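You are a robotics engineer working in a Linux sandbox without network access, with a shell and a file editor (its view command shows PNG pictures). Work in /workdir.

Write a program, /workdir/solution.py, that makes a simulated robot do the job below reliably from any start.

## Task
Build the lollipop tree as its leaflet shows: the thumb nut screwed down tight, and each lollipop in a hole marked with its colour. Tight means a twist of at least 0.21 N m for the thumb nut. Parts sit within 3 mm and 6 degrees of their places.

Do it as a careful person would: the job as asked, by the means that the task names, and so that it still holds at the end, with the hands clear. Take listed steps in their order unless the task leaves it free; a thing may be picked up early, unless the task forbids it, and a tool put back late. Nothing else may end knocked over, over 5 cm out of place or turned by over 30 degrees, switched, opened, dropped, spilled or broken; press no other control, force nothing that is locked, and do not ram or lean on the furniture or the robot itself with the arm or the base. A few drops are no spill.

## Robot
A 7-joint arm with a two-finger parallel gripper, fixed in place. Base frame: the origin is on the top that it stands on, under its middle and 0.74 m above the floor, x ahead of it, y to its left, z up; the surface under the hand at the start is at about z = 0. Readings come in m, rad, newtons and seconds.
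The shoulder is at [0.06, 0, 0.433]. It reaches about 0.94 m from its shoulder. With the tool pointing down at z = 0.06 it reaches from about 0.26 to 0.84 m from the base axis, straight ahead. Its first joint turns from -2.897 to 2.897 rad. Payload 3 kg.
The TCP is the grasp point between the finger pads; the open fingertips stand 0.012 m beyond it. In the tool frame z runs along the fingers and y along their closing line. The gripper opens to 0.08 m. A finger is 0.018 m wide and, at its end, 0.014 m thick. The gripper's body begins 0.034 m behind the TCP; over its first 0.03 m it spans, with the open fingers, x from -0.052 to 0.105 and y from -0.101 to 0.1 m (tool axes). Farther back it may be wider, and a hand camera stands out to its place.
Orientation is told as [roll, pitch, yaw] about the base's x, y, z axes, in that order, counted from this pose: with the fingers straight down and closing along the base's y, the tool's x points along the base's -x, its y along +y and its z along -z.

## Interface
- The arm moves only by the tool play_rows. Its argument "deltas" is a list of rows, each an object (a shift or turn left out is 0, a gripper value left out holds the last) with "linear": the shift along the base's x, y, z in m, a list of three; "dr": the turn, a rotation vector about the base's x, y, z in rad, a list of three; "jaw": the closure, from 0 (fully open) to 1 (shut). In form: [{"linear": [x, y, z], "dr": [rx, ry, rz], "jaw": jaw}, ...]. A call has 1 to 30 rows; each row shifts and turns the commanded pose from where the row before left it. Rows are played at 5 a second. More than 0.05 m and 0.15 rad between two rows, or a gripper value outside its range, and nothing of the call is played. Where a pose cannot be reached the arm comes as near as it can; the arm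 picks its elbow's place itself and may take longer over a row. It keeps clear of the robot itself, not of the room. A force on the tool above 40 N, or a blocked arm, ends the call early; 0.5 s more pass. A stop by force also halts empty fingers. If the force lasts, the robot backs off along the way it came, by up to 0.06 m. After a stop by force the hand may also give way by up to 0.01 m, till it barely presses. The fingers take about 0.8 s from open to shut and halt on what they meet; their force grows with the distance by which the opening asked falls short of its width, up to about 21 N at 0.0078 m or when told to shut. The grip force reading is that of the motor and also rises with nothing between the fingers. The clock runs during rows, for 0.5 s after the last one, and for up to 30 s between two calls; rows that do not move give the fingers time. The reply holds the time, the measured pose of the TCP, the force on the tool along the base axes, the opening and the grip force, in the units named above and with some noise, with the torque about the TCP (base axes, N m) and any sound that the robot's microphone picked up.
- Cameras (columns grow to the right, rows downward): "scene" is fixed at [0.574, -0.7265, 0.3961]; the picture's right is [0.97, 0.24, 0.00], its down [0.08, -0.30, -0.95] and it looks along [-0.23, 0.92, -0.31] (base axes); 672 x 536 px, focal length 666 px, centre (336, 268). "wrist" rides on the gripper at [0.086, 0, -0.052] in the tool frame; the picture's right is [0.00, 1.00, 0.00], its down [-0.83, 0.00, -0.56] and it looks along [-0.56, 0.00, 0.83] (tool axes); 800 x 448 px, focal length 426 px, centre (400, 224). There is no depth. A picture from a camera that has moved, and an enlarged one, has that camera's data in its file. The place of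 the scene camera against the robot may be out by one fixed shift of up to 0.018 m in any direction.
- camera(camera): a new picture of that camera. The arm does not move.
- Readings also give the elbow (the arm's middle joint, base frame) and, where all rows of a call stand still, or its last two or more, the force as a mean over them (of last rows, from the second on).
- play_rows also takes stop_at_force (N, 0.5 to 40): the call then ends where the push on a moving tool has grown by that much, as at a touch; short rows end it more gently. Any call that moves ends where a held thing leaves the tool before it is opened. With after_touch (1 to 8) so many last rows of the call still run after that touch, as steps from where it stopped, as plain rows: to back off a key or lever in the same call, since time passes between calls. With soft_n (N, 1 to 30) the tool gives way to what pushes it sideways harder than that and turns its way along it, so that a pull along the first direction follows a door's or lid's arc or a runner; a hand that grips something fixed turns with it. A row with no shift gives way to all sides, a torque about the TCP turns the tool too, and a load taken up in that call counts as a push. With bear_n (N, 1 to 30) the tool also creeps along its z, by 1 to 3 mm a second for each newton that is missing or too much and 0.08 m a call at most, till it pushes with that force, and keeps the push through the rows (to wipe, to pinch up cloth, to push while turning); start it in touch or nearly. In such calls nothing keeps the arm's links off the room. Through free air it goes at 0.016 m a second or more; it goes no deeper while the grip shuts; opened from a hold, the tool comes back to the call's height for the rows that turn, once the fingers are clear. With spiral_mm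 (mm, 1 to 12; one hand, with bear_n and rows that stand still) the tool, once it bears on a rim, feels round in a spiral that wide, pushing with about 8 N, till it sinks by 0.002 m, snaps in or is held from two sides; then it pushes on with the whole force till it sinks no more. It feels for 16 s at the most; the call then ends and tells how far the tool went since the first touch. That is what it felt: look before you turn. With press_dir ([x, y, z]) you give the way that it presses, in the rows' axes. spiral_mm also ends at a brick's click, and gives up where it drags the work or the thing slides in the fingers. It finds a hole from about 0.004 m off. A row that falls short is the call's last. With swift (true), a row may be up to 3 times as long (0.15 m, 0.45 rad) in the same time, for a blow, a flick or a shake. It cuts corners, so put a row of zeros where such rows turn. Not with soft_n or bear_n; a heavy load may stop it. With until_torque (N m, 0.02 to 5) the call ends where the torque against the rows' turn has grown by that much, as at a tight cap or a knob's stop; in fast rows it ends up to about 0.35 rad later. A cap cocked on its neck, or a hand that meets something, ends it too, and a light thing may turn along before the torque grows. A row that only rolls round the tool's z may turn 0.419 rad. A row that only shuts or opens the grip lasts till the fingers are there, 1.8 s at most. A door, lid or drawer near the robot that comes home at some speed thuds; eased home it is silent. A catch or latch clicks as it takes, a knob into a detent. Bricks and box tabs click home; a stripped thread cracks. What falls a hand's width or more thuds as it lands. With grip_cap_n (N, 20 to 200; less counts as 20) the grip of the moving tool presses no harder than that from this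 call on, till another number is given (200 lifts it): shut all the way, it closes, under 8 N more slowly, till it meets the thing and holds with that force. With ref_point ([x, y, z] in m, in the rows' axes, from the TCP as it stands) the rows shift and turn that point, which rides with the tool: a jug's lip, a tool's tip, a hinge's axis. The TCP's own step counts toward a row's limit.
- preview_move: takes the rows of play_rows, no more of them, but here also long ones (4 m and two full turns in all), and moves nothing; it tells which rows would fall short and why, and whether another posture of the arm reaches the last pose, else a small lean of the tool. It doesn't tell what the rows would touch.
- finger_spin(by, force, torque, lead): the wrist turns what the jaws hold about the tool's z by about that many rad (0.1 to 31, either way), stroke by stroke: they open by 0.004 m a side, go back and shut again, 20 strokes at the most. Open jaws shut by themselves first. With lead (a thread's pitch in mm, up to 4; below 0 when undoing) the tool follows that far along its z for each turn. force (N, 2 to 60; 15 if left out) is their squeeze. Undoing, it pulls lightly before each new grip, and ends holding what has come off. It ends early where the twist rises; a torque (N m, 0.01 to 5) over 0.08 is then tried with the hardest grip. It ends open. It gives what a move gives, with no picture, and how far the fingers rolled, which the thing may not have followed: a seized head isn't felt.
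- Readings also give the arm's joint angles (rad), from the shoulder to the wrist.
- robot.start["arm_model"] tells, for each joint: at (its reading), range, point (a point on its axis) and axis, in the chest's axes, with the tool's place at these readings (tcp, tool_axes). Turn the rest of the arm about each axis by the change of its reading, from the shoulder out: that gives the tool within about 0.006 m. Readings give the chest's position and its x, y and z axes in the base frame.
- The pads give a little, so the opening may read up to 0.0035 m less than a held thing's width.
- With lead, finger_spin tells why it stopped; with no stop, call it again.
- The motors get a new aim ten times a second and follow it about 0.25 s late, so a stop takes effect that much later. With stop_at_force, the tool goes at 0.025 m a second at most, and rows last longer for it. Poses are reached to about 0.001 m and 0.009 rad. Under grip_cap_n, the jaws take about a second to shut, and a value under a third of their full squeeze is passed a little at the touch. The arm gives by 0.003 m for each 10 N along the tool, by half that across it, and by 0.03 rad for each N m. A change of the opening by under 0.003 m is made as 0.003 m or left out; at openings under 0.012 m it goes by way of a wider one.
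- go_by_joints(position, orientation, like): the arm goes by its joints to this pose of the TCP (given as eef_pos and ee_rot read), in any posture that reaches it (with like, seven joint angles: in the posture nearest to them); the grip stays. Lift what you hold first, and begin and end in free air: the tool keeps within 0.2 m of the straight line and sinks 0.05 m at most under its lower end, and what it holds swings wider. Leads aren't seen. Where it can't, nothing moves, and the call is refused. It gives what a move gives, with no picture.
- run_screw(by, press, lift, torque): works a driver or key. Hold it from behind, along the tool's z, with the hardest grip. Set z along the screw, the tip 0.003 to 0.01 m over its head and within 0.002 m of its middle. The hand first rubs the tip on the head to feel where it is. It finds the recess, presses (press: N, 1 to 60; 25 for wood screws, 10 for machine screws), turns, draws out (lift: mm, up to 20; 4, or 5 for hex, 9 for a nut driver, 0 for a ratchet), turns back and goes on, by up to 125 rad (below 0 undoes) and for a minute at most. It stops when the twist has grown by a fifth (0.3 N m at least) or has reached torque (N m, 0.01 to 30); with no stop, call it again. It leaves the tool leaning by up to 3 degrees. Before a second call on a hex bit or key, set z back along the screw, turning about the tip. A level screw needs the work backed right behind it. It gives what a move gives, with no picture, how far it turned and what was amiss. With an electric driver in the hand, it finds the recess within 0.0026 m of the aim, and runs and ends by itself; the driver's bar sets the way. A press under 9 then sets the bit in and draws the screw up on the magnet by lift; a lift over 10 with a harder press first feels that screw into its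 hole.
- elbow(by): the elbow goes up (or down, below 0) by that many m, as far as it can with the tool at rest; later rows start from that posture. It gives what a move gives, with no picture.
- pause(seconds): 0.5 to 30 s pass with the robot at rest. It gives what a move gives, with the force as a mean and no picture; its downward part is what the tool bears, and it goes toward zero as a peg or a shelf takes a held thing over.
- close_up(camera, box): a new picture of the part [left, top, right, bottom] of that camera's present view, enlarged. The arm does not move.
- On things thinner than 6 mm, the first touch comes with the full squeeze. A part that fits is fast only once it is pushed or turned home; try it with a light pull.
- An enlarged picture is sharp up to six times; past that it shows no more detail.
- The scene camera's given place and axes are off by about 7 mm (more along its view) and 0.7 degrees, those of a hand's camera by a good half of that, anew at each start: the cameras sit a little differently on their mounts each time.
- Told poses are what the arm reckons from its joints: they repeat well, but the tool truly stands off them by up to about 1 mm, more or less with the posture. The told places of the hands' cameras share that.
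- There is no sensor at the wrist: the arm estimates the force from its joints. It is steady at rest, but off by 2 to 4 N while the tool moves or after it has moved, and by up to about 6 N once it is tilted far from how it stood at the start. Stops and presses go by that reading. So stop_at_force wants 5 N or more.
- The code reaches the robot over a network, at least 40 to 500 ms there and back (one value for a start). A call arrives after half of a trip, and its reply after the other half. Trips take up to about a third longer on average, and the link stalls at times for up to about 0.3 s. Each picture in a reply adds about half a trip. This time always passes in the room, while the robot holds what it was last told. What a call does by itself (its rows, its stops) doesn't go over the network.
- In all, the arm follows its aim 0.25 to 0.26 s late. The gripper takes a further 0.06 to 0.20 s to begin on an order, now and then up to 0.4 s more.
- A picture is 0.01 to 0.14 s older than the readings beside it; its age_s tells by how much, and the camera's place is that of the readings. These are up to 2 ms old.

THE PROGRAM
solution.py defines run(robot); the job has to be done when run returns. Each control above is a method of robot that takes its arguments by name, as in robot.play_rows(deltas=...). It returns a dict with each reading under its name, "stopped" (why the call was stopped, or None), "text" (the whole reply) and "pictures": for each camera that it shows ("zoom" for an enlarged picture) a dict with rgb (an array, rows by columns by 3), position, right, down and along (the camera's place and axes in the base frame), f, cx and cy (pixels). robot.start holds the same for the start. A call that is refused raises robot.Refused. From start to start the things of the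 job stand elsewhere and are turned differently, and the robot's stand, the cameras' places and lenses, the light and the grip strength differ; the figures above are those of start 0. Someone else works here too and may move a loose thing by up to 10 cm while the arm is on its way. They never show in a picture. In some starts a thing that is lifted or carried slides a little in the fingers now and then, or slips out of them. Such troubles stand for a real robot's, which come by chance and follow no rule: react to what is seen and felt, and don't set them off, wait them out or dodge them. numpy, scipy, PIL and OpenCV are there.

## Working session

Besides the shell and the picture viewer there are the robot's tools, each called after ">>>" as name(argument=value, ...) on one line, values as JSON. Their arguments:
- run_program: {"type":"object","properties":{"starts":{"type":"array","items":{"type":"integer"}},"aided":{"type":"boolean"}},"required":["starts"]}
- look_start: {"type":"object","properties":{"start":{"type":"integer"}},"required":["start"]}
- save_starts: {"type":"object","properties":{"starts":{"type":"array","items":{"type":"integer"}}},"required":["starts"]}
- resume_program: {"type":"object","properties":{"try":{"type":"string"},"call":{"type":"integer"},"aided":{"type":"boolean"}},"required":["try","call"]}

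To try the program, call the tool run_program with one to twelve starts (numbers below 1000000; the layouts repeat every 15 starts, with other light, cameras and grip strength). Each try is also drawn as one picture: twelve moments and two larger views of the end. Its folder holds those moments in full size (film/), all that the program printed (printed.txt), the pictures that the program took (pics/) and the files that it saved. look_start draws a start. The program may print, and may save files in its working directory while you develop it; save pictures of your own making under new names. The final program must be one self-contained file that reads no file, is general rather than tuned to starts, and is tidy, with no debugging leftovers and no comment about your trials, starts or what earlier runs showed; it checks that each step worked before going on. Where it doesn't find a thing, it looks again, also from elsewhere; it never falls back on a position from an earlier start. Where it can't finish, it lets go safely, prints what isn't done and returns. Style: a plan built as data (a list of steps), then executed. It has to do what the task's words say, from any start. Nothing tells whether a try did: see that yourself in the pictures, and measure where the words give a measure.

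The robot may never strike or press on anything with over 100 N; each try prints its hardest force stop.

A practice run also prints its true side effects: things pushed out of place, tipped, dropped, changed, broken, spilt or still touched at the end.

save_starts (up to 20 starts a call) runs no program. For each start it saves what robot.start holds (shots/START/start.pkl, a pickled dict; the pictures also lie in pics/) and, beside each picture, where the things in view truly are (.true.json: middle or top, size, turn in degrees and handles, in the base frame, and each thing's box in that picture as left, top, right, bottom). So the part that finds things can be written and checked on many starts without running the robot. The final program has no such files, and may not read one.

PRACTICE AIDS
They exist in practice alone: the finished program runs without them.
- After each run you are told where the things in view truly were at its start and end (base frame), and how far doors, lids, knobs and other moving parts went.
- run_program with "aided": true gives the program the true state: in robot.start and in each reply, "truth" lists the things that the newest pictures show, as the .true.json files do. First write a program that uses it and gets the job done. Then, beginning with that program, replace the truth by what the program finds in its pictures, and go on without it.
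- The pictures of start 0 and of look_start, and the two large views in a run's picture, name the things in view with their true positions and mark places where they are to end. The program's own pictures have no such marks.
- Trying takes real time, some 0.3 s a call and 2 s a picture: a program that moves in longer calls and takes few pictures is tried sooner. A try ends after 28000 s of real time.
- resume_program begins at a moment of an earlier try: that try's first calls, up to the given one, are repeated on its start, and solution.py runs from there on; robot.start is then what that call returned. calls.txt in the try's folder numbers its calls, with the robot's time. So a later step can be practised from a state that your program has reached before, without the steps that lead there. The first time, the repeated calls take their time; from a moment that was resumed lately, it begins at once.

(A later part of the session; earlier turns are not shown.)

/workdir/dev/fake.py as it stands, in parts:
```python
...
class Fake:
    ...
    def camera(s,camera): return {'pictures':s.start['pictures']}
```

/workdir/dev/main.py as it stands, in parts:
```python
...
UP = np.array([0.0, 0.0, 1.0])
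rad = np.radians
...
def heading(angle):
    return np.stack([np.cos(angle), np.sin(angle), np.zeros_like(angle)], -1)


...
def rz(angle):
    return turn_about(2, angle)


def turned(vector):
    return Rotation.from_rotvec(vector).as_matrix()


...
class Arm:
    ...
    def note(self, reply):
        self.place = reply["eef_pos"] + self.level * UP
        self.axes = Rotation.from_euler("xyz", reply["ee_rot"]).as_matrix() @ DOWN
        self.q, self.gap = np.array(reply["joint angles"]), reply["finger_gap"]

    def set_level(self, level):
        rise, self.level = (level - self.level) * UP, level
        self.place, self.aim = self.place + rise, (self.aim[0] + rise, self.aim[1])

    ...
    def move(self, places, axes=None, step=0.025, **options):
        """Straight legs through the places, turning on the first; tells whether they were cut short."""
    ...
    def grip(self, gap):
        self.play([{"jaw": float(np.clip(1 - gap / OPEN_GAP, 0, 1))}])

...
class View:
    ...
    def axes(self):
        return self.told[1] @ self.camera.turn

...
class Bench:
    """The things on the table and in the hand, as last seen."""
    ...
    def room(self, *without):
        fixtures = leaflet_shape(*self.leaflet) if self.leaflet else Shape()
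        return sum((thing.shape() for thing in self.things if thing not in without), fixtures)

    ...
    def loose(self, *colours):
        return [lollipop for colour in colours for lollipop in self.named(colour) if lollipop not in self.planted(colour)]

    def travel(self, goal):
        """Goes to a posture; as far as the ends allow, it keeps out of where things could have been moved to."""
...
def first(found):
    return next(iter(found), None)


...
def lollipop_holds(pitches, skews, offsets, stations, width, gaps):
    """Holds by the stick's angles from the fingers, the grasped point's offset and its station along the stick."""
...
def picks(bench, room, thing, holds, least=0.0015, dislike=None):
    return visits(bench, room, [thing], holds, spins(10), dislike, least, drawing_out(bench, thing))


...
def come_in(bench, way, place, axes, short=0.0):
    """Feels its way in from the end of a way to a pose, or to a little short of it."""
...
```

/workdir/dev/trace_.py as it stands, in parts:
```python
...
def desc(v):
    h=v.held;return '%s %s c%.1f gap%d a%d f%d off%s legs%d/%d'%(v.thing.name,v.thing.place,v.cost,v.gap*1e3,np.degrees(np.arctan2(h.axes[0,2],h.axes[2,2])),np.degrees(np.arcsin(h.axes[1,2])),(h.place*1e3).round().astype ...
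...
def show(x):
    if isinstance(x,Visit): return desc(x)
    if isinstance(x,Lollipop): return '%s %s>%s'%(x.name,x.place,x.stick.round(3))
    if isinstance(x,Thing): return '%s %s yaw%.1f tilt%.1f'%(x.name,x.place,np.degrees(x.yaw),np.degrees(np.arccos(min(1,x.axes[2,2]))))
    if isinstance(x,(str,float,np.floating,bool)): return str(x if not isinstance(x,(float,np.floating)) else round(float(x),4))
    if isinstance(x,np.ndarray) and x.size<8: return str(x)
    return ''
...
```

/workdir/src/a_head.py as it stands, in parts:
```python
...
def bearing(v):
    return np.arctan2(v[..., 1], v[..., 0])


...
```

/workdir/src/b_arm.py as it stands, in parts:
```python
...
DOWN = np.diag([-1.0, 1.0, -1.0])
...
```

View /workdir/dev/t.png

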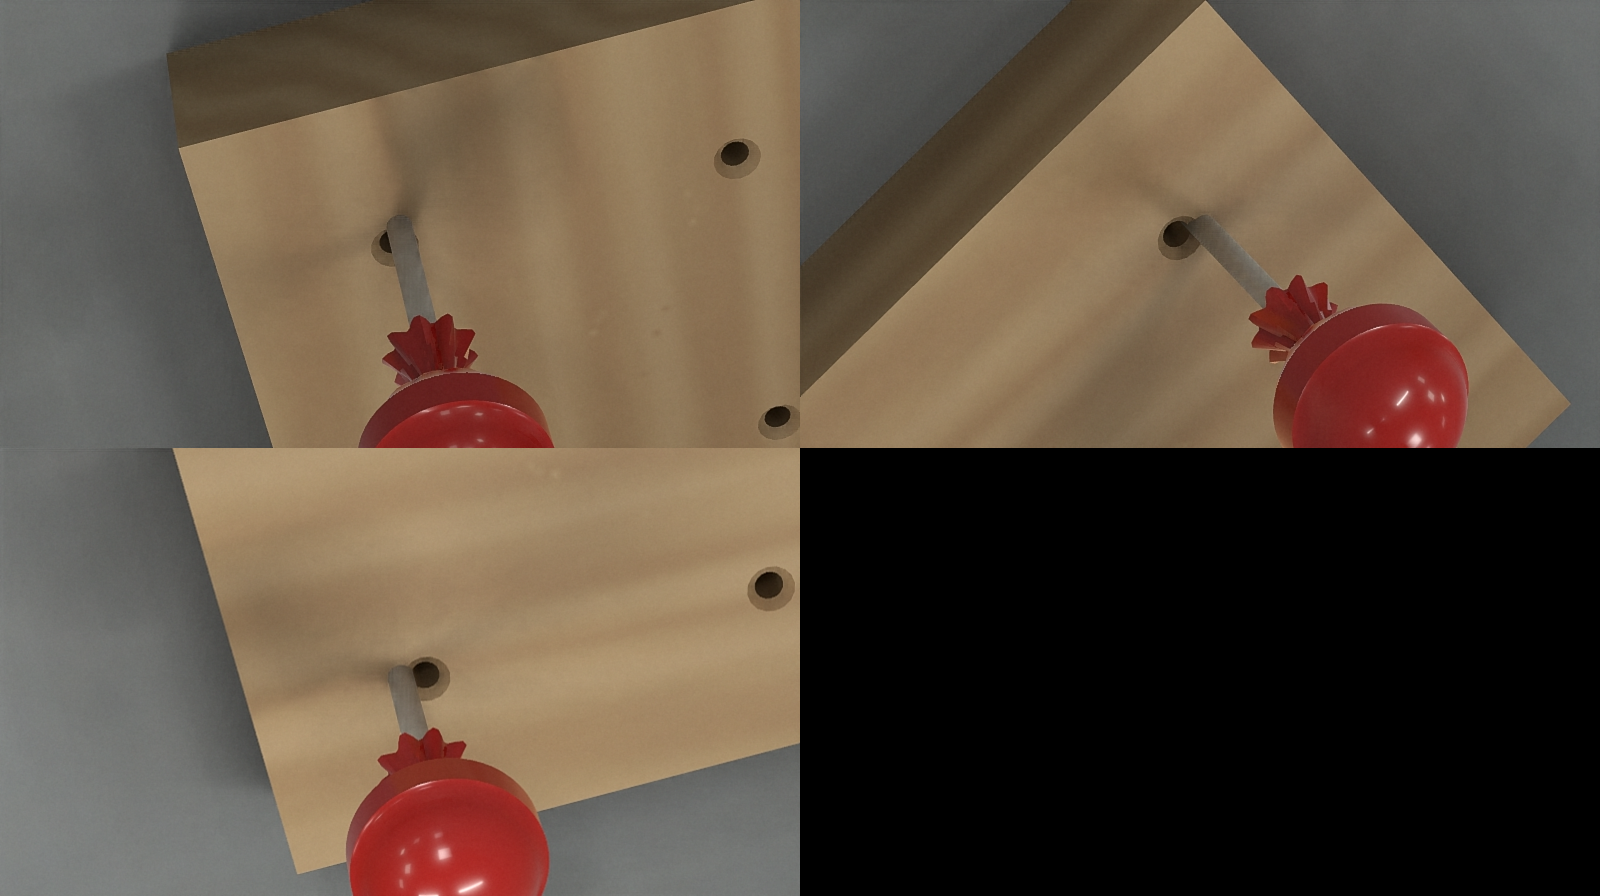

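```bash
cd /workdir; cat dev/at.sh; dev/at.sh 026_start59 246 285 230; for r in 028 029; do echo == $r; grep -h "^X" runs/${r}_start59/*.txt | cut -c1-220 | head -30; done; ls runs/028_start59
```

```text
#!/bin/bash
# lines of a run between two calls
awk -v a=$2 -v b=$3 '/^   # /{n=$2} n>=a && n<=b' /workdir/runs/$1/printed.txt | sed -e 's/; the commanded pose now.*//' -e "s/'stop_at_force'/saf/" -e 's/play_rows//' -e 's/the force on the tool changed by as much as was asked/touch/' | cut -c1-${4:-170}
   # 246  {'rows': 4} t579 [0.5451 0.1364 0.2195] F [-0.4  0.7 -0.4] g 0.0425 
   # 247 camera
> look_again @247 green [0.4891 0.1132 0.1794]>[ 0.  0. -1.]
< look_again green [0.49   0.1148 0.1785]>[ 0.  0. -1.] 0.0s
===== red lollipop 1 in its hole @247
> pick_for_planting @247 red
< pick_for_planting red [ 0.2778 -0.2874  0.0846] c0.2 gap42 a49 f0 off[0 0 0] legs1/1 1.3s
> take @247 red [ 0.2778 -0.2874  0.0846] c0.2 gap42 a49 f0 off[0 0 0] legs1/1
> approach @247 red [ 0.2778 -0.2874  0.0846] c0.2 gap42 a49 f0 off[0 0 0] legs1/1
   # 248  {'rows': 1, 'jaw': 0.47} t582 [0.5449 0.1362 0.2195] F [-0.1  1.  -0.2] g 0.0425 
   # 249 go_by_joints {} t585 [ 0.2926 -0.3016  0.2437] F [-1.4  3.6  1.6] g 0.0425 
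   # 250 go_by_joints {} t587 [ 0.3137 -0.3278  0.1281] F [1.1 4.6 2.2] g 0.0425 
   # 251 camera
> look_again @251 red [ 0.2778 -0.2874  0.0846]>[-0.002  0.048 -0.999]
< look_again red [ 0.2738 -0.2841  0.0846]>[-0.003  0.047 -0.999] 0.0s
   # 252  {saf: 8, 'rows': 3} t591 [ 0.2738 -0.2835  0.085 ] F [-0.5  3.9  0.6] g 0.0425 
< approach red [ 0.2738 -0.2841  0.0846]>[-0.003  0.047 -0.999] 0.3s
   # 253  {'rows': 1, 'jaw': 1.0} t593 [ 0.2739 -0.2839  0.0849] F [-2.2  5.9  0.9] g 0.0253 
   # 254  {'rows': 3} t594 [ 0.2734 -0.2843  0.1298] F [0.7 3.8 1.3] g 0.0 stopped in row 3: the held thing left the tool; the commanded pose is now the measured one
red lollipop 1 in its hole: the hand was stopped on its way out; looking again
===== the parts found @254
   # 255  {'rows': 1} t595 [ 0.2734 -0.2844  0.1296] F [0.7 4.  1.3] g 0.0 
> abandon @255
   # 256  {'rows': 7} t597 [ 0.273  -0.2834  0.2901] F [-0.5  2.9  3. ] g 0.0 
> survey @256
   # 257 go_by_joints {} t600 [ 0.2856 -0.3136  0.3094] F [-0.4  2.1 -0.7] g 0.0 
   # 258 go_by_joints {} t602 [ 0.3363 -0.3193  0.3492] F [-1.9 -1.1  1.7] g 0.0 
   # 259 camera
   # 260 go_by_joints {} t605 [ 0.1294 -0.2977  0.33  ] F [-1.7  1.5 -1.4] g 0.0 
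   # 261 go_by_joints {} t607 [ 0.0642 -0.2266  0.3384] F [-1.7  1.3  2.7] g 0.0 
   # 262 camera
   # 263 go_by_joints {} t610 [ 0.28   -0.1581  0.3437] F [-0.8  2.9  1.8] g 0.0 
   # 264 go_by_joints {} t612 [0.3582 0.1264 0.3482] F [-1.8 -0.2 -0.3] g 0.0 
   # 265 camera
   # 266 go_by_joints {} t615 [0.5488 0.3167 0.3505] F [-0.5  1.4  1.1] g 0.0 
   # 267 camera
   # 268 go_by_joints {} t617 [0.6472 0.2689 0.3357] F [-2.7  1.4  0.5] g 0.0 
   # 269 go_by_joints {} t620 [0.7439 0.0872 0.349 ] F [1.  1.6 0.8] g 0.0 
   # 270 camera
   # 271 go_by_joints {} t622 [ 0.4817 -0.1177  0.3488] F [-1.3  0.9  1.6] g 0.0 
   # 272 camera
   # 273 go_by_joints {} t625 [0.5018 0.0569 0.3794] F [-0.9  1.6  1.1] g 0.0 
   # 274 go_by_joints {} t627 [0.4833 0.1299 0.4486] F [-2.  -0.1  0.8] g 0.0 
   # 275 camera
< survey  4.9s
      foot [0.4525 0.1004 0.    ] yaw-114.4 tilt0.0
      large tier [0.4525 0.1004 0.035 ] yaw-114.4 tilt0.0
      small tier [0.4525 0.1004 0.095 ] yaw-114.4 tilt0.0
      wide block [ 0.3488 -0.2583  0.    ] yaw24.9 tilt0.0
      long block [0.6923 0.0719 0.    ] yaw-135.1 tilt0.0
      red [ 0.5391 -0.1471  0.0129]>[-0.99   0.041 -0.136]
      red [0.7726 0.0399 0.0129]>[ 0.639  0.757 -0.137]
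      red [ 0.4144 -0.3093  0.0129]>[ 0.696 -0.705 -0.136]
      red [ 0.2802 -0.3181  0.086 ]>[-0.024  0.025 -0.999]
      yellow [ 0.5343 -0.1861  0.0129]>[-0.783 -0.605 -0.142]
      yellow [ 0.3547 -0.3392  0.0129]>[ 0.748 -0.65  -0.131]
      yellow [0.7621 0.2529 0.0129]>[ 0.951 -0.278 -0.135]
      yellow [ 0.3601 -0.4032  0.0129]>[-0.789 -0.599 -0.136]
      green [0.4706 0.0658 0.179 ]>[-0.059 -0.013 -0.998]
      green [0.4922 0.1163 0.179 ]>[-0.051 -0.031 -0.998]
      green [0.4427 0.1382 0.179 ]>[-0.044 -0.029 -0.999]
      green [0.4218 0.0875 0.179 ]>[-0.06  -0.007 -0.998]
      nut [0.4525 0.1004 0.1431] yaw0.0 tilt0.0
===== red lollipop 1 in its hole @275
> pick_for_planting @275 red
< pick_for_planting red [ 0.2802 -0.3181  0.086 ] c0.4 gap42 a49 f0 off[0 0 0] legs1/1 1.3s
> take @275 red [ 0.2802 -0.3181  0.086 ] c0.4 gap42 a49 f0 off[0 0 0] legs1/1
> approach @275 red [ 0.2802 -0.3181  0.086 ] c0.4 gap42 a49 f0 off[0 0 0] legs1/1
   # 276  {'rows': 1, 'jaw': 0.47} t634 [0.4833 0.1298 0.4485] F [-2.  -0.2  0.7] g 0.042 
   # 277 go_by_joints {} t637 [ 0.518  -0.0312  0.2171] F [-2.7  2.8 -1.6] g 0.042 
   # 278 go_by_joints {} t639 [ 0.4066 -0.3309  0.3095] F [-2.  -2.   1.5] g 0.042 
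   # 279 go_by_joints {} t641 [ 0.3044 -0.272   0.1323] F [-1.6 -1.1  0.7] g 0.042 
   # 280 camera
> look_again @280 red [ 0.2802 -0.3181  0.086 ]>[-0.024  0.025 -0.999]
< look_again red [ 0.2828 -0.3169  0.086 ]>[-0.024  0.025 -0.999] 0.0s
   # 281  {saf: 8, 'rows': 3} t645 [ 0.2823 -0.3166  0.0856] F [-2.5  2.5  1.4] g 0.042 
< approach red [ 0.2828 -0.3169  0.086 ]>[-0.024  0.025 -0.999] 0.9s
   # 282  {'rows': 1, 'jaw': 1.0} t646 [ 0.2824 -0.3164  0.0856] F [-0.6 -2.8  0.2] g 0.0253 
   # 283  {'rows': 3} t647 [ 0.2825 -0.317   0.1307] F [ 0.8  0.6 -3.8] g 0.0244 
   # 284 camera
> find_held_lollipop @284 red [-0.0006  0.     -0.0001]>[ 0.755 -0.006  0.656]
< find_held_lollipop red [ 0.0023 -0.0001  0.0048]>[ 0.755 -0.007  0.656] 0.2s
  votes [0.68 0.68]
> carry @284
   # 285 go_by_joints {} t650 [ 0.2827 -0.3167  0.1315] F [-0.1 -0.3  0.2] g 0.0 stopped: the held thing left the tool; the commanded pose is now the measured one
red lollipop 1 in its hole: the arm was stopped on its way; looking again
===== the parts found @285
> abandon @285
== 028
X red  [0.278, -0.288, 0.052] y-17.0 t0 | wide [0.321, -0.208, 0.014] y-135.0 t0
X open [-1.   0.8  2.2] red  [0.278, -0.288, 0.052] y-17.0 t0 | wide [0.321, -0.208, 0.014] y-135.0 t0
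X shut [-1.7  1.6  0.1] red  [0.278, -0.286, 0.052] y-26.0 t4 | wide [0.331, -0.214, 0.014] y-144.0 t0
X 0 [ 0.2778 -0.2876  0.0856] [-1.3  0.   2.6] red  [0.284, -0.285, 0.052] y-14.0 t1 | wide [0.317, -0.2, 0.014] y-128.0 t0
X 1 [ 0.2778 -0.2876  0.0885] [-2.3 -1.8  0.5] red  [0.286, -0.284, 0.053] y-26.0 t0 | wide [0.341, -0.213, 0.014] y-144.0 t0
X 2 [ 0.2778 -0.2867  0.0897] [-1.1 -0.7  0.4] red  [0.298, -0.278, 0.052] y-35.0 t2 | wide [0.362, -0.215, 0.014] y-152.0 t0
X 3 [ 0.2778 -0.2873  0.0913] [-1.1 -0.7  0.4] red  [0.298, -0.278, 0.052] y-35.0 t2 | wide [0.361, -0.215, 0.014] y-152.0 t0
X 4 [ 0.278  -0.2874  0.0961] [-2.3 -0.1  0.7] red  [0.297, -0.279, 0.052] y-34.0 t2 | wide [0.361, -0.215, 0.014] y-152.0 t0
X 5 [ 0.2783 -0.2876  0.1004] [-2.1  0.3  0.9] red  [0.298, -0.278, 0.052] y-34.0 t2 | wide [0.361, -0.214, 0.014] y-152.0 t0
X 6 [ 0.2782 -0.2876  0.1053] [-1.2  0.5  1.5] red  [0.298, -0.278, 0.052] y-34.0 t2 | wide [0.36, -0.215, 0.014] y-152.0 t0
X 7 [ 0.2782 -0.2873  0.1102] [-0.9  0.9  0. ] red  [0.301, -0.281, 0.052] y-19.0 t1 | wide [0.36, -0.216, 0.014] y-151.0 t0
X 8 [ 0.2781 -0.2873  0.1148] [0.1 0.3 0.6] red  [0.301, -0.281, 0.052] y-19.0 t1 | wide [0.36, -0.216, 0.014] y-151.0 t0
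X 9 [ 0.2779 -0.2869  0.1195] [ 0.2 -0.5  1.5] red  [0.301, -0.281, 0.052] y-19.0 t1 | wide [0.36, -0.216, 0.014] y-151.0 t0
== 029
X red  [0.278, -0.288, 0.052] y-17.0 t0 | wide [0.321, -0.208, 0.014] y-135.0 t0
X open [-1.6  0.   1.1] red  [0.278, -0.288, 0.052] y-17.0 t0 | wide [0.321, -0.208, 0.014] y-135.0 t0
X shut 0.03 0.0304 [-1.5  0.1  1.2] red  [0.278, -0.288, 0.052] y-17.0 t0 | wide [0.321, -0.208, 0.014] y-135.0 t0
X shut 0.027 0.0275 [-1.6  0.   1.1] red  [0.278, -0.287, 0.052] y-18.0 t1 | wide [0.32, -0.208, 0.014] y-135.0 t0
X shut 0.024 0.0264 [-0.7  0.6  0. ] red  [0.279, -0.287, 0.052] y-12.0 t3 | wide [0.312, -0.205, 0.014] y-129.0 t0
X wait 0.0264 [-0.3 -2.7  3.5] red  [0.295, -0.282, 0.052] y-4.0 t4 | wide [0.315, -0.195, 0.014] y-120.0 t0
X wait 0.0264 [-0.6 -0.6  3.7] red  [0.295, -0.281, 0.051] y-3.0 t4 | wide [0.315, -0.195, 0.014] y-121.0 t0
X wait 0.0264 [-0.5 -0.6  3.8] red  [0.294, -0.281, 0.051] y-3.0 t4 | wide [0.315, -0.195, 0.014] y-121.0 t0
X 0 [ 0.2783 -0.2876  0.0883] 0.0242 [-1.5  0.5  3.5] red  [0.298, -0.282, 0.051] y-3.0 t6 | wide [0.316, -0.197, 0.014] y-120.0 t0
X 1 [ 0.2783 -0.2876  0.0902] 0.0242 [-1.   1.1  2.7] red  [0.314, -0.286, 0.05] y-1.0 t17 | wide [0.321, -0.205, 0.014] y-117.0 t0
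X 2 [ 0.2782 -0.2874  0.0926] 0.0242 [-0.3  1.9  2.1] red  [0.322, -0.29, 0.049] y1.0 t21 | wide [0.325, -0.209, 0.014] y-114.0 t0
X 3 [ 0.2784 -0.2875  0.0946] 0.0242 [-1.2  1.   1.9] red  [0.328, -0.292, 0.048] y3.0 t23 | wide [0.328, -0.213, 0.014] y-113.0 t0
X 4 [ 0.2783 -0.2877  0.0993] 0.0242 [-1.   2.1  0.8] red  [0.335, -0.296, 0.048] y4.0 t25 | wide [0.331, -0.216, 0.014] y-111.0 t0
X 5 [ 0.2784 -0.288   0.1041] 0.0242 [-1.8  1.6  1.3] red  [0.34, -0.299, 0.047] y5.0 t27 | wide [0.334, -0.22, 0.014] y-109.0 t0
X 6 [ 0.2784 -0.2876  0.1083] 0.0242 [-2.4  2.2  2.3] red  [0.345, -0.301, 0.046] y6.0 t28 | wide [0.337, -0.223, 0.014] y-107.0 t0
X 7 [ 0.2783 -0.2874  0.1137] 0.0242 [-1.3  2.2  1.3] red  [0.351, -0.303, 0.046] y7.0 t31 | wide [0.339, -0.226, 0.014] y-106.0 t0
X 8 [ 0.2783 -0.2874  0.1184] 0.0242 [-1.1  0.3  1.5] red  [0.354, -0.305, 0.045] y8.0 t32 | wide [0.342, -0.228, 0.014] y-105.0 t0
X 9 [ 0.2783 -0.2877  0.1233] 0.0242 [-1.1 -0.7 -0.2] red  [0.358, -0.307, 0.044] y8.0 t34 | wide [0.344, -0.23, 0.014] y-104.0 t0
calls.txt
film
film.png
log.pkl
pics
printed.txt
solution.py
states.pkl
```

```bash
cd /workdir; cat dev/build.sh; grep -n "DEBUG" src/*.py; cat src/e_things.py
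```

```text
#!/bin/bash
cat /workdir/src/[a-z]_*.py > /workdir/dev/main.py
src/f_find.py:339:        DEBUG.append(votes(stick[None])[0])
src/f_find.py:346:DEBUG=[]


# ---------------------------------------------------------------- the things

FLAT, FLAT_TURNING, FREE, UPRIGHT, ANYHOW = (0, 1), (0, 1, 5), (0, 1, 2), (0, 1, 2, 5), (0, 1, 2, 3, 4, 5)


def circle(radius, z=0.0, count=32):
    return radius * heading(np.linspace(0, 2 * np.pi, count, endpoint=False)) + z * UP


@dataclass(eq=False)
class Thing:
    """A rigid thing: its pose, the convex patches of colour that it shows, and the room that it takes."""
    name: str
    place: np.ndarray
    axes: np.ndarray
    slides = FLAT  # the ways in which a picture can show it to have moved on the table
    radius = 0.047  # of the patch of table that it needs

    @property
    def title(self):
        return self.name

    @property
    def yaw(self):
        return bearing(self.axes[:, 0])

    def world(self, points):
        return self.place + points @ self.axes.T

    def moved(self, place, axes):
        """The thing after a change of frame."""
        return replace(self, place=place + axes @ self.place, axes=axes @ self.axes)

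    def seen_from(self, place, axes):
        return self.moved(-place @ axes, axes.T)

    def shifted(self, shift):
        return replace(self, place=self.place + shift)

    def pointing(self, axis):
        return replace(self, axes=rz(bearing(axis)) @ ry(np.arccos(np.clip(axis[2], -1, 1))))

    def taken_as(self, kind):
        return kind(self.name, self.place, self.axes)

    def drum(self, radius, bottom, top):
        return self.place[0], self.place[1], radius, self.place[2] + bottom, self.place[2] + top

    def rings(self, *rings):
        """Rings of balls round its axis, each given by its height, its radius and the balls' radius."""
        return np.vstack([balls_at(self.world(circle(radius, z, int(radius / 0.0019) + 1)), size) for z, radius, size in rings])

    def outlines(self, view):
        return [(colour, *outline(view, points)) for colour, points in self.patches(view)
                if view.depth(points).min() > 0.02]


class Post(Thing):
    """The square post with its stud, by itself."""

    def patches(self, view):
        return [("not any orange", self.world(circle(POST_SIDE / np.sqrt(2), POST_SHOULDER, 4) @ rz(np.pi / 4)))]

    def shape(self):
        return Shape(drums=[self.drum(0.01, 0, NUT_SEAT), self.drum(0.004, 0, STUD_TOP)],
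                     balls=self.rings((STUD_TOP - 0.003, 0, 0.005),
                                      *((z, 0, 0.01) for z in np.arange(POST_SHOULDER, 0.04, -0.014))))


class Foot(Post):
    radius = FOOT_RADIUS

    def patches(self, view):
        rim = np.vstack([circle(FOOT_RADIUS, z, 40) for z in (0.001, FOOT_THICKNESS - 0.004)])
        return [("orange", self.world(rim))]

    def shape(self):
        drums = [self.drum(FOOT_RADIUS, 0, FOOT_THICKNESS), self.drum(COLLAR_RADIUS, 0, COLLAR_TOP)]
        rim = self.rings((FOOT_THICKNESS - 0.003, FOOT_RADIUS - 0.003, 0.003))
        return super().shape() + Shape(drums=drums, balls=rim)


class Tier(Thing):
    slides = FLAT_TURNING

    @property
    def kind(self):
        return TIERS[self.name]

    @property
    def radius(self):
        return self.kind.radius

    def holes(self):
        return [(colour, self.world(self.kind.ring * heading(angle) + DISC_THICKNESS * UP))
                for colour, angle in self.kind.marks]

    def patches(self, view):
        return [(colour, hole + circle(MARK_RADIUS, count=24) @ self.axes.T) for colour, hole in self.holes()]

    def shape(self):
        kind, size = self.kind, DISC_THICKNESS / 4
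        return Shape(drums=[self.drum(kind.radius, 0, DISC_THICKNESS), self.drum(kind.hub, 0, kind.height)],
                     balls=self.rings((size, kind.radius - size, 1.3 * size), (3 * size, kind.radius - size, 1.3 * size),
                                      (2 * size, 0.55 * kind.radius, 2 * size), (kind.height - 0.003, kind.hub - 0.003, 0.004)))


class GlossyTier(Tier):
    """A tier from near by and at a slant, where glare may wash its marks out."""

    def patches(self, view):
        return [(f"{colour} tint", points) for colour, points in super().patches(view)]


class WholeTier(GlossyTier):
    """A tier in the hand, where the rim of its disc can be measured too."""

    def patches(self, view):
        rim = np.vstack([circle(self.kind.radius, z, 30) for z in (0.0005, DISC_THICKNESS)])
        return super().patches(view) + [("tone", self.world(rim))]


class Nut(Thing):
    """Its place is the mouth of its bore, and its z runs to its closed top."""

    @property
    def middle(self):
        return self.world(NUT_MIDDLE * UP)

    @property
    def hull(self):
        return self.world(np.vstack([circle(*ring, 24) for ring in NUT_PROFILE]))

    @property
    def upright(self):
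        return self.axes[2, 2] > np.cos(rad(20))

    def resting_on(self, spot):
        return self.shifted(spot - at_height(self.middle, self.hull[:, 2].min()))

    def leaning(self, leans):
        """The nut on the same spot, leaning by each of the angles (degrees) to all sides."""
        spot = at_height(self.middle, self.hull[:, 2].min())
        return [replace(self, axes=rz(way) @ ry(rad(lean))).resting_on(spot)
                for lean in leans for way in spins(45 if lean % 180 else 360)]

    def patches(self, view):
        return [("amber", self.hull)]

    def shape(self):
        return Shape(balls=balls_at(self.middle, NUT_RADIUS))


class WholeNut(Nut):
    """The nut in an enlarged picture, where its bore shows too if it faces the camera."""

    def patches(self, view):
        facing = unit(self.place - view.eye) @ self.axes[:, 2] > 0.3
        return [("yellow tint", self.hull)] + [("shade", self.world(circle(BORE_RADIUS, count=24)))] * int(facing)


class Block(Thing):
    slides = FLAT_TURNING

    @property
    def box(self):
        half = np.array([BLOCK_LENGTH, BLOCK_WIDTHS[self.name], BLOCK_HEIGHT]) / 2
        return self.place + half[2] * UP, half, self.axes

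    def patches(self, view):
        return [("wood", box_edges(self.box, 1.0))]

    def shape(self):
        edged = Shape.edged(self.box)
        return Shape(edged.boxes, balls=edged.balls[edged.balls[:, 2] > 0.01])


class Lollipop(Thing):
    """Named by its colour; its place is the head's middle and its z runs down the stick."""

    @property
    def title(self):
        return f"{self.name} lollipop"

    @property
    def stick(self):
        return self.axes[:, 2]

    @property
    def tip(self):
        return self.place + STICK_REACH * self.stick

    def patches(self, view):
        sight = self.place - view.eye
        shrink = 1 - (HEAD_RADIUS / norm(sight)) ** 2
        rim = circle(HEAD_RADIUS * np.sqrt(max(shrink, 0))) @ (swing(view.axes[:, 2], unit(sight)) @ view.axes).T
        return [(self.name, view.eye + shrink * sight + rim)]

    def shape(self):
        along = np.concatenate([[0, 0.017, 0.0235], np.linspace(0.033, STICK_REACH - STICK_RADIUS, 7)])
        sizes = [BELT_RADIUS, 0.0035, 0.0058] + [STICK_RADIUS] * 7
        return Shape(balls=balls_at(self.place + along[:, None] * self.stick, sizes))


class WrappedHead(Lollipop):
    """A lollipop's head from near by, with the flared twist of its wrapper."""

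    def patches(self, view):
        return super().patches(view) + [(self.name, self.world(np.vstack([circle(*ring, 16) for ring in TWIST])))]


class WholeLollipop(WrappedHead):
    """A lollipop from near by, where the sides and the end of its stick can be measured too."""
    slides = FLAT_TURNING

    def outlines(self, view):
        sight = unit(self.tip - view.eye)
        side = unit(np.cross(self.stick, sight))
        front = np.cross(self.stick, side) * np.sign(self.stick @ sight)
        middles = self.place + np.linspace(0.035, STICK_REACH - 0.004, 10)[:, None] * self.stick
        end = self.tip + STICK_RADIUS * (0.9 * front + np.linspace(-0.45, 0.45, 6)[:, None] * side)
        points = np.vstack([middles + STICK_RADIUS * side, middles - STICK_RADIUS * side, end])
        run = unit(view.project(self.tip) - view.project(middles[0]))
        across = np.array([run[1], -run[0]])
        across *= np.sign(across @ (view.project(self.tip + 0.001 * side) - view.project(self.tip)))
        return super().outlines(view) + [("tone", points, np.repeat([across, -across, run], [10, 10, 6], 0))]


# ---------------------------------------------------------------- fitting things to their outlines

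WIDE, NEAR, FINE = (0.01, 0.006, 0.003, 0.0015), (0.004, 0.0025, 0.0015, 0.001), (0.0015, 0.001, 0.0007)


def outline(view, points):
    """Points round the outline of a convex patch, and the outward direction of each in the picture."""
    pixels, count = view.project(points), max(len(points), 40 * (len(points) < 16))
    corners = cv2.convexHull(np.float32(pixels), returnPoints=False).ravel()
    corners = np.append(corners, corners[0])
    sides = np.diff(pixels[corners], axis=0)
    walked = np.concatenate([[0], np.cumsum(norm(sides) + 1e-9)])
    where = np.interp((np.arange(count) + 0.5) / count * walked[-1], walked, np.arange(len(walked)))
    k, share = where.astype(int), (where % 1)[:, None]
    return (points[corners[k]] * (1 - share) + points[corners[k + 1]] * share,
            unit(sides[k] @ [[0, -1], [1, 0]] + 1e-12))


def edge_offsets(view, thing, reach):
    """Where the thing's outline should be, the pixels it moves per metre, and how far off it is (nan: not there)."""
    found = [np.zeros((0, 7))]
    for colour, points, normals in thing.outlines(view):
        pixels, depths = view.project(points), np.maximum(view.depth(points), 0.02)
        width = max(1.5, reach * view.focal / depths.mean())
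        step = max(0.5, width / 16)
        offsets = step * np.arange(-int(width / step) - 4, int(width / step) + 5)
        line = pixels[:, None] + offsets[:, None] * normals[:, None]
        summed = np.cumsum(view.at(colour, line), 1)
        inner, outer = (summed[:, 4:-4] - summed[:, :-8]) / 4, (summed[:, 8:] - summed[:, 4:-4]) / 4
        contrast = norm(inner - outer) if colour == "tone" else inner - outer
        rows, best = np.arange(len(line)), (contrast * (1 - 0.3 * np.abs(offsets[4:-4]) / width)).argmax(1)
        graded = colour == "tone" or colour in TINTS
        edge = offsets[4:-4][best] + step * (0.5 if graded else 4 * (inner + outer)[rows, best] - 3.5)
        edge[contrast[rows, best] < (0.07 if graded else 0.6)] = np.nan
        local = np.column_stack([normals * view.focal, -((pixels - view.centre) * normals).sum(1)])
        near = pixels[:, None] + np.array([-2, 0, 2])[:, None] * normals[:, None]
        visible = (view.at("open", near).min(1) > 0.99) & (view.at("open", line[rows, best + 8]) > 0.99)
        found.append(np.column_stack([points, local @ view.axes.T / depths[:, None], edge])[visible])
    found = np.vstack(found)
    return found[:, :3], found[:, 3:6], found[:, 6]


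def edge_equations(view, thing, reach):
    """For each edge found: how a shift, a turn and a swelling of the thing move it, its offset and its scale."""
    points, slopes, offsets = edge_offsets(view, thing, reach)
    points, slopes, offsets = (a[np.isfinite(offsets)] for a in (points, slopes, offsets))
    return (np.column_stack([slopes, np.cross(points - thing.place, slopes), norm(slopes)]), offsets,
            np.maximum(1.2, 0.5 * reach * norm(slopes)), points)


def robust_solve(matrix, offsets, scales, priors, start):
    """Least squares that ignores offsets far beyond their scale; the priors say how large the unknowns may be."""
    offsets, solution = offsets + matrix @ start, start
    for widen in (4, 3, 2, 1.5, 1, 1):
        weights = np.maximum(0, 1 - ((offsets - matrix @ solution) / (widen * scales)) ** 2) ** 2
        weighted = matrix.T * weights / (0.4 * scales) ** 2
        solution = np.linalg.solve(weighted @ matrix + np.diag(np.asarray(priors) ** -2.0), weighted @ offsets)
    return solution


def nudged(thing, freedoms, amounts):
    change = np.zeros(6)
    change[list(freedoms)] = amounts
    return replace(thing, place=thing.place + change[:3], axes=turned(change[3:]) @ thing.axes)


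def fit(thing, views, freedoms, reaches=NEAR, doubt=(0.01, 0.2)):
    """The thing moved, in the given freedoms and by about doubt (metres, radians), onto its outline in the views."""
    priors = np.append(np.repeat(doubt, 3)[list(freedoms)], 0.00025)
    change, fitted = np.zeros(len(priors)), thing
    for reach in reaches:
        matrix, offsets, scales, _ = map(np.concatenate, zip(*(edge_equations(v, fitted, reach) for v in views)))
        change = robust_solve(matrix[:, [*freedoms, 6]], offsets, scales, priors, np.append(change[:-1], 0))
        fitted = nudged(thing, freedoms, change[:-1])
    return fitted


def support(thing, view, room=None, reach=0.0015):
    """How many points of the thing's outline a view confirms, and how many it ought to show."""
    points, _, offsets = edge_offsets(view, thing, reach)
    if room is not None and len(points):
        offsets = offsets[~room.hides(view.eye, points)]
    return np.array([np.isfinite(offsets).sum(), len(offsets)])


def confirmed(thing, views, room=None, share=0.5, least=12):
    """Whether the views that ought to show the thing do so."""
    counts = sum(support(thing, view, room) for view in views)
    return counts[0] >= max(least, share * counts[1])


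def calibrate(camera, things, views, reaches):
    """Finds the camera's errors of mounting and the table's level from things that stood still in the views."""
    for reach in reaches:
        starts = np.cumsum([7 + 3 * len(views)] + [len(freedoms) + 1 for _, freedoms in things])
        equations = []
        for (j, view), (k, (thing, freedoms)) in product(enumerate(views), enumerate(things)):
            matrix, offsets, scales, points = edge_equations(view, thing, reach)
            block, slopes = np.zeros((len(offsets), starts[-1])), matrix[:, :3]
            block[:, :3] = -slopes @ view.told[1]
            block[:, 3:6] = -np.cross(points - view.eye, slopes) @ view.told[1]
            block[:, 6] = -slopes[:, 2]
            block[:, 7 + 3 * j:10 + 3 * j] = -slopes
            block[:, starts[k]:starts[k + 1]] = matrix[:, [*freedoms, 6]]
            equations.append((block, offsets, scales))
        priors = [0.005] * 3 + [0.01] * 3 + [0.0007] + [0.00025] * 3 * len(views)
        priors += [prior for _, freedoms in things for prior in [0.1] * len(freedoms) + [0.0003]]
        change = robust_solve(*map(np.concatenate, zip(*equations)), priors, np.zeros(starts[-1]))
        camera.shift, camera.turn = camera.shift + change[:3], turned(change[3:6]) @ camera.turn
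        camera.level += change[6]
        things = [(nudged(thing, freedoms, change[starts[k]:starts[k + 1] - 1]), freedoms)
                  for k, (thing, freedoms) in enumerate(things)]
```

```bash
cd /workdir; cat dev/fake.py | head -60; cat dev/why.py | head -40; sed -n 1,200p src/b_arm.py | grep -n "HAND\|def " 
```

```text
"""kinematic stand-in for the robot, for testing motion planning offline"""
import sys; sys.path.insert(0,'/workdir/dev')
from main import *
import pickle
class Fake:
    class Refused(Exception): pass
    def __init__(s,n):
        s.start=pickle.load(open(f'/workdir/shots/{n}/start.pkl','rb'));s.q=np.array(s.start['joint angles']);s.gap=.08;s.trace=[s.q];s.n=0
    def reply(s):
        s.n+=1;p,R=tool_pose(s.q);s.trace.append(s.q)
        return {'eef_pos':p,'ee_rot':Rotation.from_matrix(R@DOWN).as_euler('xyz'),'joint angles':s.q,'finger_gap':s.gap,'ft_force':[0,0,0],'stopped':None,'text':''}
    def go_by_joints(s,position,orientation,like): s.q=np.array(like);return s.reply()
    def play_rows(s,deltas,**k):
        p,R=tool_pose(s.q)
        for r in deltas:
            p=p+r.get('linear',0);R=turned(r.get('dr',(0,0,0)))@R;q=settle(s.q,p,R)
            if q is None: print('   FAKE out of reach',p);return s.reply()|{'text':'out of reach'}
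            s.q=q
            if 'jaw' in r:s.gap=.08*(1-r['jaw'])
        return s.reply()
    def camera(s,camera): return {'pictures':s.start['pictures']}
from g2 import *
def why(room,q,gap,load=None,rise=0.0,n=12):
    place, axes = tool_pose(q)
    near = (room + STAND + POLE).around(place, 0.45)
    def gaps_at(shifts):
        poses = place + shifts, np.broadcast_to(axes, (len(shifts), 3, 3))
        found = np.minimum(hand_clearance(near, *poses, gap), 4 * hand_height(*poses, gap))
        return np.column_stack([found] + ([] if load is None else [load_clearance(near, *poses, load)]))
    needed = np.minimum(gaps_at(np.zeros((1, 3))), 0.005) - 0.001
    if rise: needed[:, 1:][needed[:, 1:] < 0] = -1
    print('start',gaps_at(np.zeros((1,3)))[0,:3]*1e3,np.array(arm_clearance(room,q[None])).ravel()*1e3)
    for legs in legs_away(axes, load is not None, rise)[:n]:
        corners = np.cumsum([np.zeros(3)] + legs, 0)
        between = np.vstack([np.linspace(a, b, int(norm(b - a) / 0.007) + 2) for a, b in zip(corners, corners[1:])])
        path = track(q, place + corners[1:], axes);g=gaps_at(between)
        print('  ',(corners[1:]*1e3).round().astype(int).tolist(),'end %.1f'%(1e3*gaps_at(corners[-1:]).min()),'hand %.1f'%(g[:,0].min()*1e3),'slack %.1f'%((g-needed).min()*1e3),'arm',None if path is None else np.min(arm_clearance(room,path),1)*1e3)
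16:def link_frames(q):
30:def tool_pose(q):
34:def joint_room(q):
38:def inverse_kinematics(places, axes, samples=48):
66:def jacobian(frames):
73:def force_noise(q):
80:def settle(q, place, axes):
95:def track(q, places, axes):
108:def awkwardness(q):
117:def span(x, y, z, axes=np.eye(3)):
123:def placed(box, place, axes):
127:def box_edges(box, step):
135:def balls_at(points, radius):
140:def box_distance(points, box):
147:def drum_distance(points, drum):
155:def columns(points):
159:def carried(places, axes, points):
171:    def __add__(self, other):
175:    def edged(*boxes):
178:    def grown(self, margin):
183:    def widened(self, margin):
187:    def around(self, point, reach, lowest=0.0):
194:    def solid_distance(self, points):
```

```bash
cd /workdir; sed -n 200,330p src/b_arm.py; cat > dev/ld.py <<'E'
import sys; sys.path.insert(0,'/workdir/dev')
from fake import *
import trace_ as T, glob
def load(run,n):
    st=[x for x in pickle.load(open(glob.glob('/workdir/runs/'+run)[0]+'/states.pkl','rb')) if x[0]==n][-1]
    log=pickle.load(open(glob.glob('/workdir/runs/'+run)[0]+'/log.pkl','rb'))
    f=Fake(0);b=Bench(f);d=pickle.loads(st[2])
    r=[r for _,_,r in log[:n+1] if isinstance(r,dict) and 'joint angles' in r][-1]
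    f.q=np.array(r['joint angles']);b.arm.note(r);b.arm.set_level(d.pop('level'));b.arm.aim=d.pop('aim');vars(b).update(d);return b
E
cat > dev/t1.py <<'E'
from ld import *
b=load('026_start59',247)
for t in b.things: print(T.show(t))
lol=[l for l in b.loose('red') if l.place[2]>.05][0];lol.axes=DOWN
for st in (.036,.04,.045,.05):
  for p in (45,55,65,75,85,95,-45,-55,-65,-75):
    h=lollipop_holds([p],[0],[(0,0,0.003),(0,0,0.0075)],[st],0.003,(0.022,0.013))
    if not len(h.costs): print(st,p,'no hold');continue
    vs=list(islice(picks(b,b.room(lol),lol,h),4))
    print(st,p,[(round(v.cost,1),int(np.degrees(bearing(v.axes[:,2])))) for v in vs])
E
cd dev; export OMP_NUM_THREADS=1 OPENBLAS_NUM_THREADS=1; time python3 t1.py
```

```text
            least = np.minimum(least, drum_distance(column, drum))
        return least.reshape(np.shape(points)[:-1])

    def hides(self, eyes, points):
        """Whether a bulky part stands between eyes and points."""
        shares = np.linspace(0, 1, 40)[1:, None] ** 1.5
        lines = points[..., None, :] + shares * (eyes - points)[..., None, :]
        return (self.solid_distance(lines) < 0).any(-1)

    def distance(self, points):
        least = self.solid_distance(points)
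        if len(self.balls):
            column, middles = columns(points), np.float32(self.balls[:, :3])
            squares = (middles ** 2).sum(1)[:, None] - 2 * middles @ column + (column ** 2).sum(0)
            gaps = np.sqrt(np.maximum(squares, 0)) - np.float32(self.balls[:, 3:])
            least = np.minimum(least, gaps.min(0).reshape(least.shape))
        return least


HAND_BOXES = (
    span((-0.021, 0.021), (-0.102, 0.102), (-0.05, -0.034)),
    span((-0.027, 0.027), (-0.103, 0.103), (-0.07, -0.05)),
    span((-0.032, 0.032), (-0.103, 0.103), (-0.106, -0.07)),
    span((-0.033, 0.033), (-0.092, 0.102), (-0.145, -0.106)),
    span((-0.052, -0.02), (-0.016, 0.016), (-0.081, -0.044)),
    span((0.03, 0.08), (-0.005, 0.005), (-0.096, -0.074)),
    span((0.078, 0.104), (-0.013, 0.013), (-0.078, -0.052), ry(rad(-34.2))),
)
HAND_POINTS = np.vstack([box_edges(box, 0.035) for box in HAND_BOXES])
HAND_MARGIN, ARM_MARGIN = 0.002, 0.012
FINGER_REACH = 0.012
LINK_BALLS = {
    2: np.array([(0, 0, -0.1, 0.06), (0.08, 0.06, 0, 0.058), (0.08, 0.02, 0, 0.058)]),
    3: np.array([(0, 0, 0.02, 0.058), (0, 0, 0.06, 0.058), (-0.08, 0.095, 0, 0.06)]),
    4: np.array([(0, 0, -0.22, 0.06), (0, 0.04, -0.18, 0.052), (0, 0.08, -0.13, 0.036),
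                 (0, 0.085, -0.08, 0.036), (0, 0.055, 0, 0.058), (0, 0.08, 0, 0.055)]),
    5: np.array([(0, 0, 0, 0.058), (0.044, 0, 0, 0.056), (0.088, 0.035, 0, 0.054), (0.088, -0.015, 0, 0.054)]),
    6: np.array([(0, 0, 0.075, 0.048)]),
}
PLATE = span((-0.197, 0.148), (-0.131, 0.214), (0.064, 0.1))
PLATE_RIM = box_edges(PLATE, 0.012)
STAND = Shape([PLATE, span((-0.095, 0.07), (-0.098, 0.096), (0.1, 0.125))],
              [(0, 0, 0.125, 0, 0.064), (0.06, 0, 0.076, 0.1, 0.17), (0.0, 0, 0.09, 0.1, 0.19),
               (0.06, 0, 0.066, 0.17, 0.24), (0.06, 0, 0.06, 0.24, 0.433)],
              balls_at(PLATE_RIM[PLATE_RIM[:, 0] > -0.1], 0.0))
POLE = Shape(drums=[(-0.162, 0.169, 0.045, 0.1, 1.6)])
OWN_BODY = STAND.grown(0.011) + POLE  # with the distance that the robot keeps from itself


@lru_cache(64)
def finger_boxes(gap):
    return [box for side in (1, -1) for box in (
        span((-0.009, 0.009), (side * gap / 2, side * (gap / 2 + 0.0145)), (-0.012, FINGER_REACH)),
        span((-0.0105, 0.0105), (side * (gap / 2 + 0.005), side * (gap / 2 + 0.026)), (-0.034, -0.014)))]


@lru_cache(64)
def finger_points(gap):
    return np.vstack([box_edges(box, 0.013) for box in finger_boxes(gap)])


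def hand_height(places, axes, gap):
    """Least height of the hand over the table, for many tool poses."""
    body, fingers = ((axes[:, 2] @ points.T).min(1) for points in (HAND_POINTS, finger_points(gap)))
    return places[:, 2] + np.minimum(body - HAND_MARGIN, fingers)


def hand_clearance(room, places, axes, gap):
    """Least distance of the hand from the room, for many tool poses."""
    if len(places) > 500:
        return np.concatenate([hand_clearance(room, places[k:k + 500], axes[k:k + 500], gap)
                               for k in range(0, len(places), 500)])
    least = np.ones(len(places))
    local = (room.balls[:, :3] - places[:, None]) @ axes
    for boxes, points, margin in ((HAND_BOXES, HAND_POINTS, HAND_MARGIN), (finger_boxes(gap), finger_points(gap), 0.0)):
        gaps = room.solid_distance(carried(places, axes, points)).min(1)
        if len(room.balls):
            gaps = np.minimum(gaps, (Shape(list(boxes)).solid_distance(local) - room.balls[:, 3]).min(1))
        least = np.minimum(least, gaps - margin)
    return least


def load_clearance(room, places, axes, load):
    """Distance from the room and the table of each ball that the hand carries (given in the tool's frame)."""
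    middles = carried(places, axes, load[:, :3])
    return np.minimum(room.distance(middles), middles[..., 2]) - load[:, 3]


def arm_clearance(room, q):
    """Least distance of the arm's links from the room, and of its wrist and hand from its own body."""
    frames = link_frames(q)
    middles = np.concatenate([carried(*frames[k], b[:, :3]) for k, b in LINK_BALLS.items()], 1)
    radii = np.concatenate([b[:, 3] for b in LINK_BALLS.values()])
    gaps = np.minimum((room + POLE).distance(middles), middles[..., 2]) - radii - ARM_MARGIN
    outer = len(LINK_BALLS[2]) + len(LINK_BALLS[3])
    points = np.concatenate([middles[:, outer:], carried(*frames[-1], HAND_POINTS[::3])], 1)
    sizes = np.concatenate([radii[outer:], np.full(len(HAND_POINTS[::3]), 0.006)])
    own, offsets = STAND.solid_distance(points), points - SHOULDER
    own[:, len(LINK_BALLS[4]):len(radii) - outer] -= 0.016
    for link, low, high in ((1, -0.07, 0.07), (2, 0.0, 0.15)):
        axis = frames[link][1][:, None, :, 2]
        along = np.clip((offsets * axis).sum(-1), low, high)
        own = np.minimum(own, norm(offsets - along[..., None] * axis) - 0.074)
    return gaps.min(1), (own - sizes).min(1)


def clearance(room, q, gap, load=None):
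    """Least distance of the whole arm, and its load, from everything."""
    places, axes = tool_pose(q)
    gaps, own = arm_clearance(room, q)
    room = room + OWN_BODY
    found = [gaps, 3 * own, hand_clearance(room, places, axes, gap), hand_height(places, axes, gap)]
    return np.min(found + ([] if load is None else [load_clearance(room, places, axes, load).min(1)]), 0)


def best_postures(room, places, axes, near=None):
    """For each tool pose the handiest clear posture and its cost (infinite where there is none)."""
    q, owner = inverse_kinematics(places, axes, 48 if len(places) > 50 else 96)
    best, costs = np.zeros((len(places), 7)), np.full(len(places), np.inf)
    cost = awkwardness(q) + (0 if near is None else 0.12 * np.abs(q - near).max(1))
    order = np.lexsort((cost, owner))
    rank = np.arange(len(order)) - np.searchsorted(owner[order], owner[order])
    for low, high in ((0, 4), (4, 16), (16, 200)):
        batch = order[(rank >= low) & (rank < high) & (cost[order] < costs[owner[order]] - 0.5)]
        if len(batch):
            gaps, own = arm_clearance(room, q[batch])
            total = (cost[batch] + np.maximum(0, 1 - gaps / 0.03) ** 2 + 2 * np.maximum(0, 1 - own / 0.03) ** 2
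                     + np.clip(force_noise(q[batch]) / 10 - 0.9, 0, 3))
            for k in np.flatnonzero((gaps > 0) & (own > 0.003)):
                if total[k] < costs[owner[batch[k]]]:
                    costs[owner[batch[k]]], best[owner[batch[k]]] = total[k], q[batch[k]]
wide block [ 0.32   -0.2079  0.    ] yaw-135.0 tilt0.0
long block [0.6922 0.0715 0.    ] yaw-135.1 tilt0.0
red [ 0.4181 -0.2294  0.0129]>[ 0.453 -0.881 -0.14 ]
red [0.7729 0.0399 0.0129]>[ 0.639  0.757 -0.138]
red [ 0.5391 -0.1468  0.0129]>[-0.99   0.04  -0.136]
red [ 0.2778 -0.2874  0.0846]>[-0.002  0.048 -0.999]
yellow [ 0.5201 -0.1667  0.0129]>[-0.971 -0.193 -0.142]
yellow [ 0.3596 -0.4034  0.0129]>[-0.786 -0.603 -0.138]
yellow [0.7622 0.2529 0.0129]>[ 0.951 -0.278 -0.136]
yellow [ 0.3543 -0.3392  0.0129]>[ 0.757 -0.642 -0.126]
foot [0.4535 0.0998 0.    ] yaw-24.4 tilt0.0
large tier [0.4535 0.0998 0.035 ] yaw-24.4 tilt0.0
small tier [0.4535 0.0998 0.095 ] yaw-24.4 tilt0.0
nut [0.4535 0.0998 0.145 ] yaw0.4 tilt0.0
green [0.418  0.0865 0.1795]>[ 0.  0. -1.]
green [0.4402 0.1354 0.1792]>[ 0.  0. -1.]
green [0.4669 0.0643 0.1795]>[ 0.  0. -1.]
green [0.4891 0.1132 0.1794]>[ 0.  0. -1.]
0.036 45 no hold
0.036 55 no hold
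0.036 65 no hold
0.036 75 no hold
0.036 85 no hold
0.036 95 no hold
0.036 -45 no hold
0.036 -55 no hold
0.036 -65 no hold
0.036 -75 no hold
0.04 45 no hold
0.04 55 []
0.04 65 []
0.04 75 []
0.04 85 []
0.04 95 []
0.04 -45 no hold
0.04 -55 [(np.float64(1.3), 140), (np.float64(1.6), 0), (np.float64(1.9), 90), (np.float64(2.5), -120)]
0.04 -65 [(np.float64(1.3), 100), (np.float64(1.6), 0), (np.float64(3.0), 120), (np.float64(4.5), 90)]
0.04 -75 [(np.float64(1.5), 100), (np.float64(5.5), 110), (np.float64(9.1), 110), (np.float64(11.4), 100)]
0.045 45 no hold
0.045 55 []
0.045 65 []
0.045 75 []
0.045 85 []
0.045 95 []
0.045 -45 no hold
0.045 -55 [(np.float64(2.5), 140), (np.float64(2.8), 0), (np.float64(3.1), 90), (np.float64(4.8), -10)]
0.045 -65 []
0.045 -75 [(np.float64(3.5), 90)]
0.05 45 no hold
0.05 55 []
0.05 65 []
0.05 75 []
0.05 85 []
0.05 95 []
0.05 -45 no hold
0.05 -55 []
0.05 -65 []
0.05 -75 []
real	0m2.767s
user	0m2.122s
sys	0m0.521s
```

```bash
cd /workdir; cat > dev/exp_pull.py <<'E'
import sys; sys.path.insert(0,'/workdir/dev')
import trace_ as T
import main as M
from main import *
def truth(b):
    r=b.arm.robot.robot.camera(camera='scene');tr=r['truth']
    w=[t for t in tr if 'wide' in t['name']];l=[t for t in tr if t['name'].startswith('red') and t['centre'][2]>.03]
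    if not(w and l):
        tr=b.arm.robot.robot.camera(camera='wrist')['truth'];w=w or [t for t in tr if 'wide' in t['name']];l=l or [t for t in tr if t['name'].startswith('red') and t['centre'][2]>.03]
    s=' | '.join('%s %s y%s t%s'%(t['name'][:4],t['centre'],t['yaw'],t['tilt']) for t in l+w)
    if w and l: s+=' rel %s'%np.round((np.array(l[0]['centre'])-w[0]['centre'])@rz(rad(w[0]['yaw']))*1e3)
    return s
def force(b): return np.round(b.arm.robot.robot.pause(seconds=.6)['ft_force'],1)
def say(b,*a): print('X',*a,'g%.1f'%(b.arm.gap*1e3),'z%.1f'%(b.arm.place[2]*1e3),force(b),truth(b))
def script(robot):
    b=Bench(robot);arm=b.arm
    lol=[l for l in b.loose('red') if l.place[2]>.05][0];lol.axes=DOWN
    h=lollipop_holds([-55],[0],[(0,0,0.0075)],[0.04],0.003,(0.022,0.013))
    v=first(picks(b,b.room(lol),lol,h));print('X',T.desc(v),v.axes[:,2])
    arm.grip(v.gap);b.travel(v.empty.q)
    come_in(b,v.empty,v.place,v.axes);say(b,'open')
    arm.grip(0);say(b,'shut')
    say(b,'wait')
    for k in range(4):
        arm.move(arm.aim[0]+.002*UP,step=.001);say(b,k)
    for k in range(3): arm.robot.robot.pause(seconds=5);say(b,'wait')
    for k in range(3):
        for a in (.15,-.3,.15): arm.move(arm.aim[0],turned(a*heading(rad(120)))@arm.aim[1])
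        say(b,'rock')
    for k in range(3):
        for a in (.2,-.4,.2): arm.move(arm.aim[0],turned(a*UP)@arm.aim[1])
        say(b,'twist')
def run(robot):
    M.run=script;T.run(robot,resume=('026_start59',247))
E
```

```text
(no output)
```

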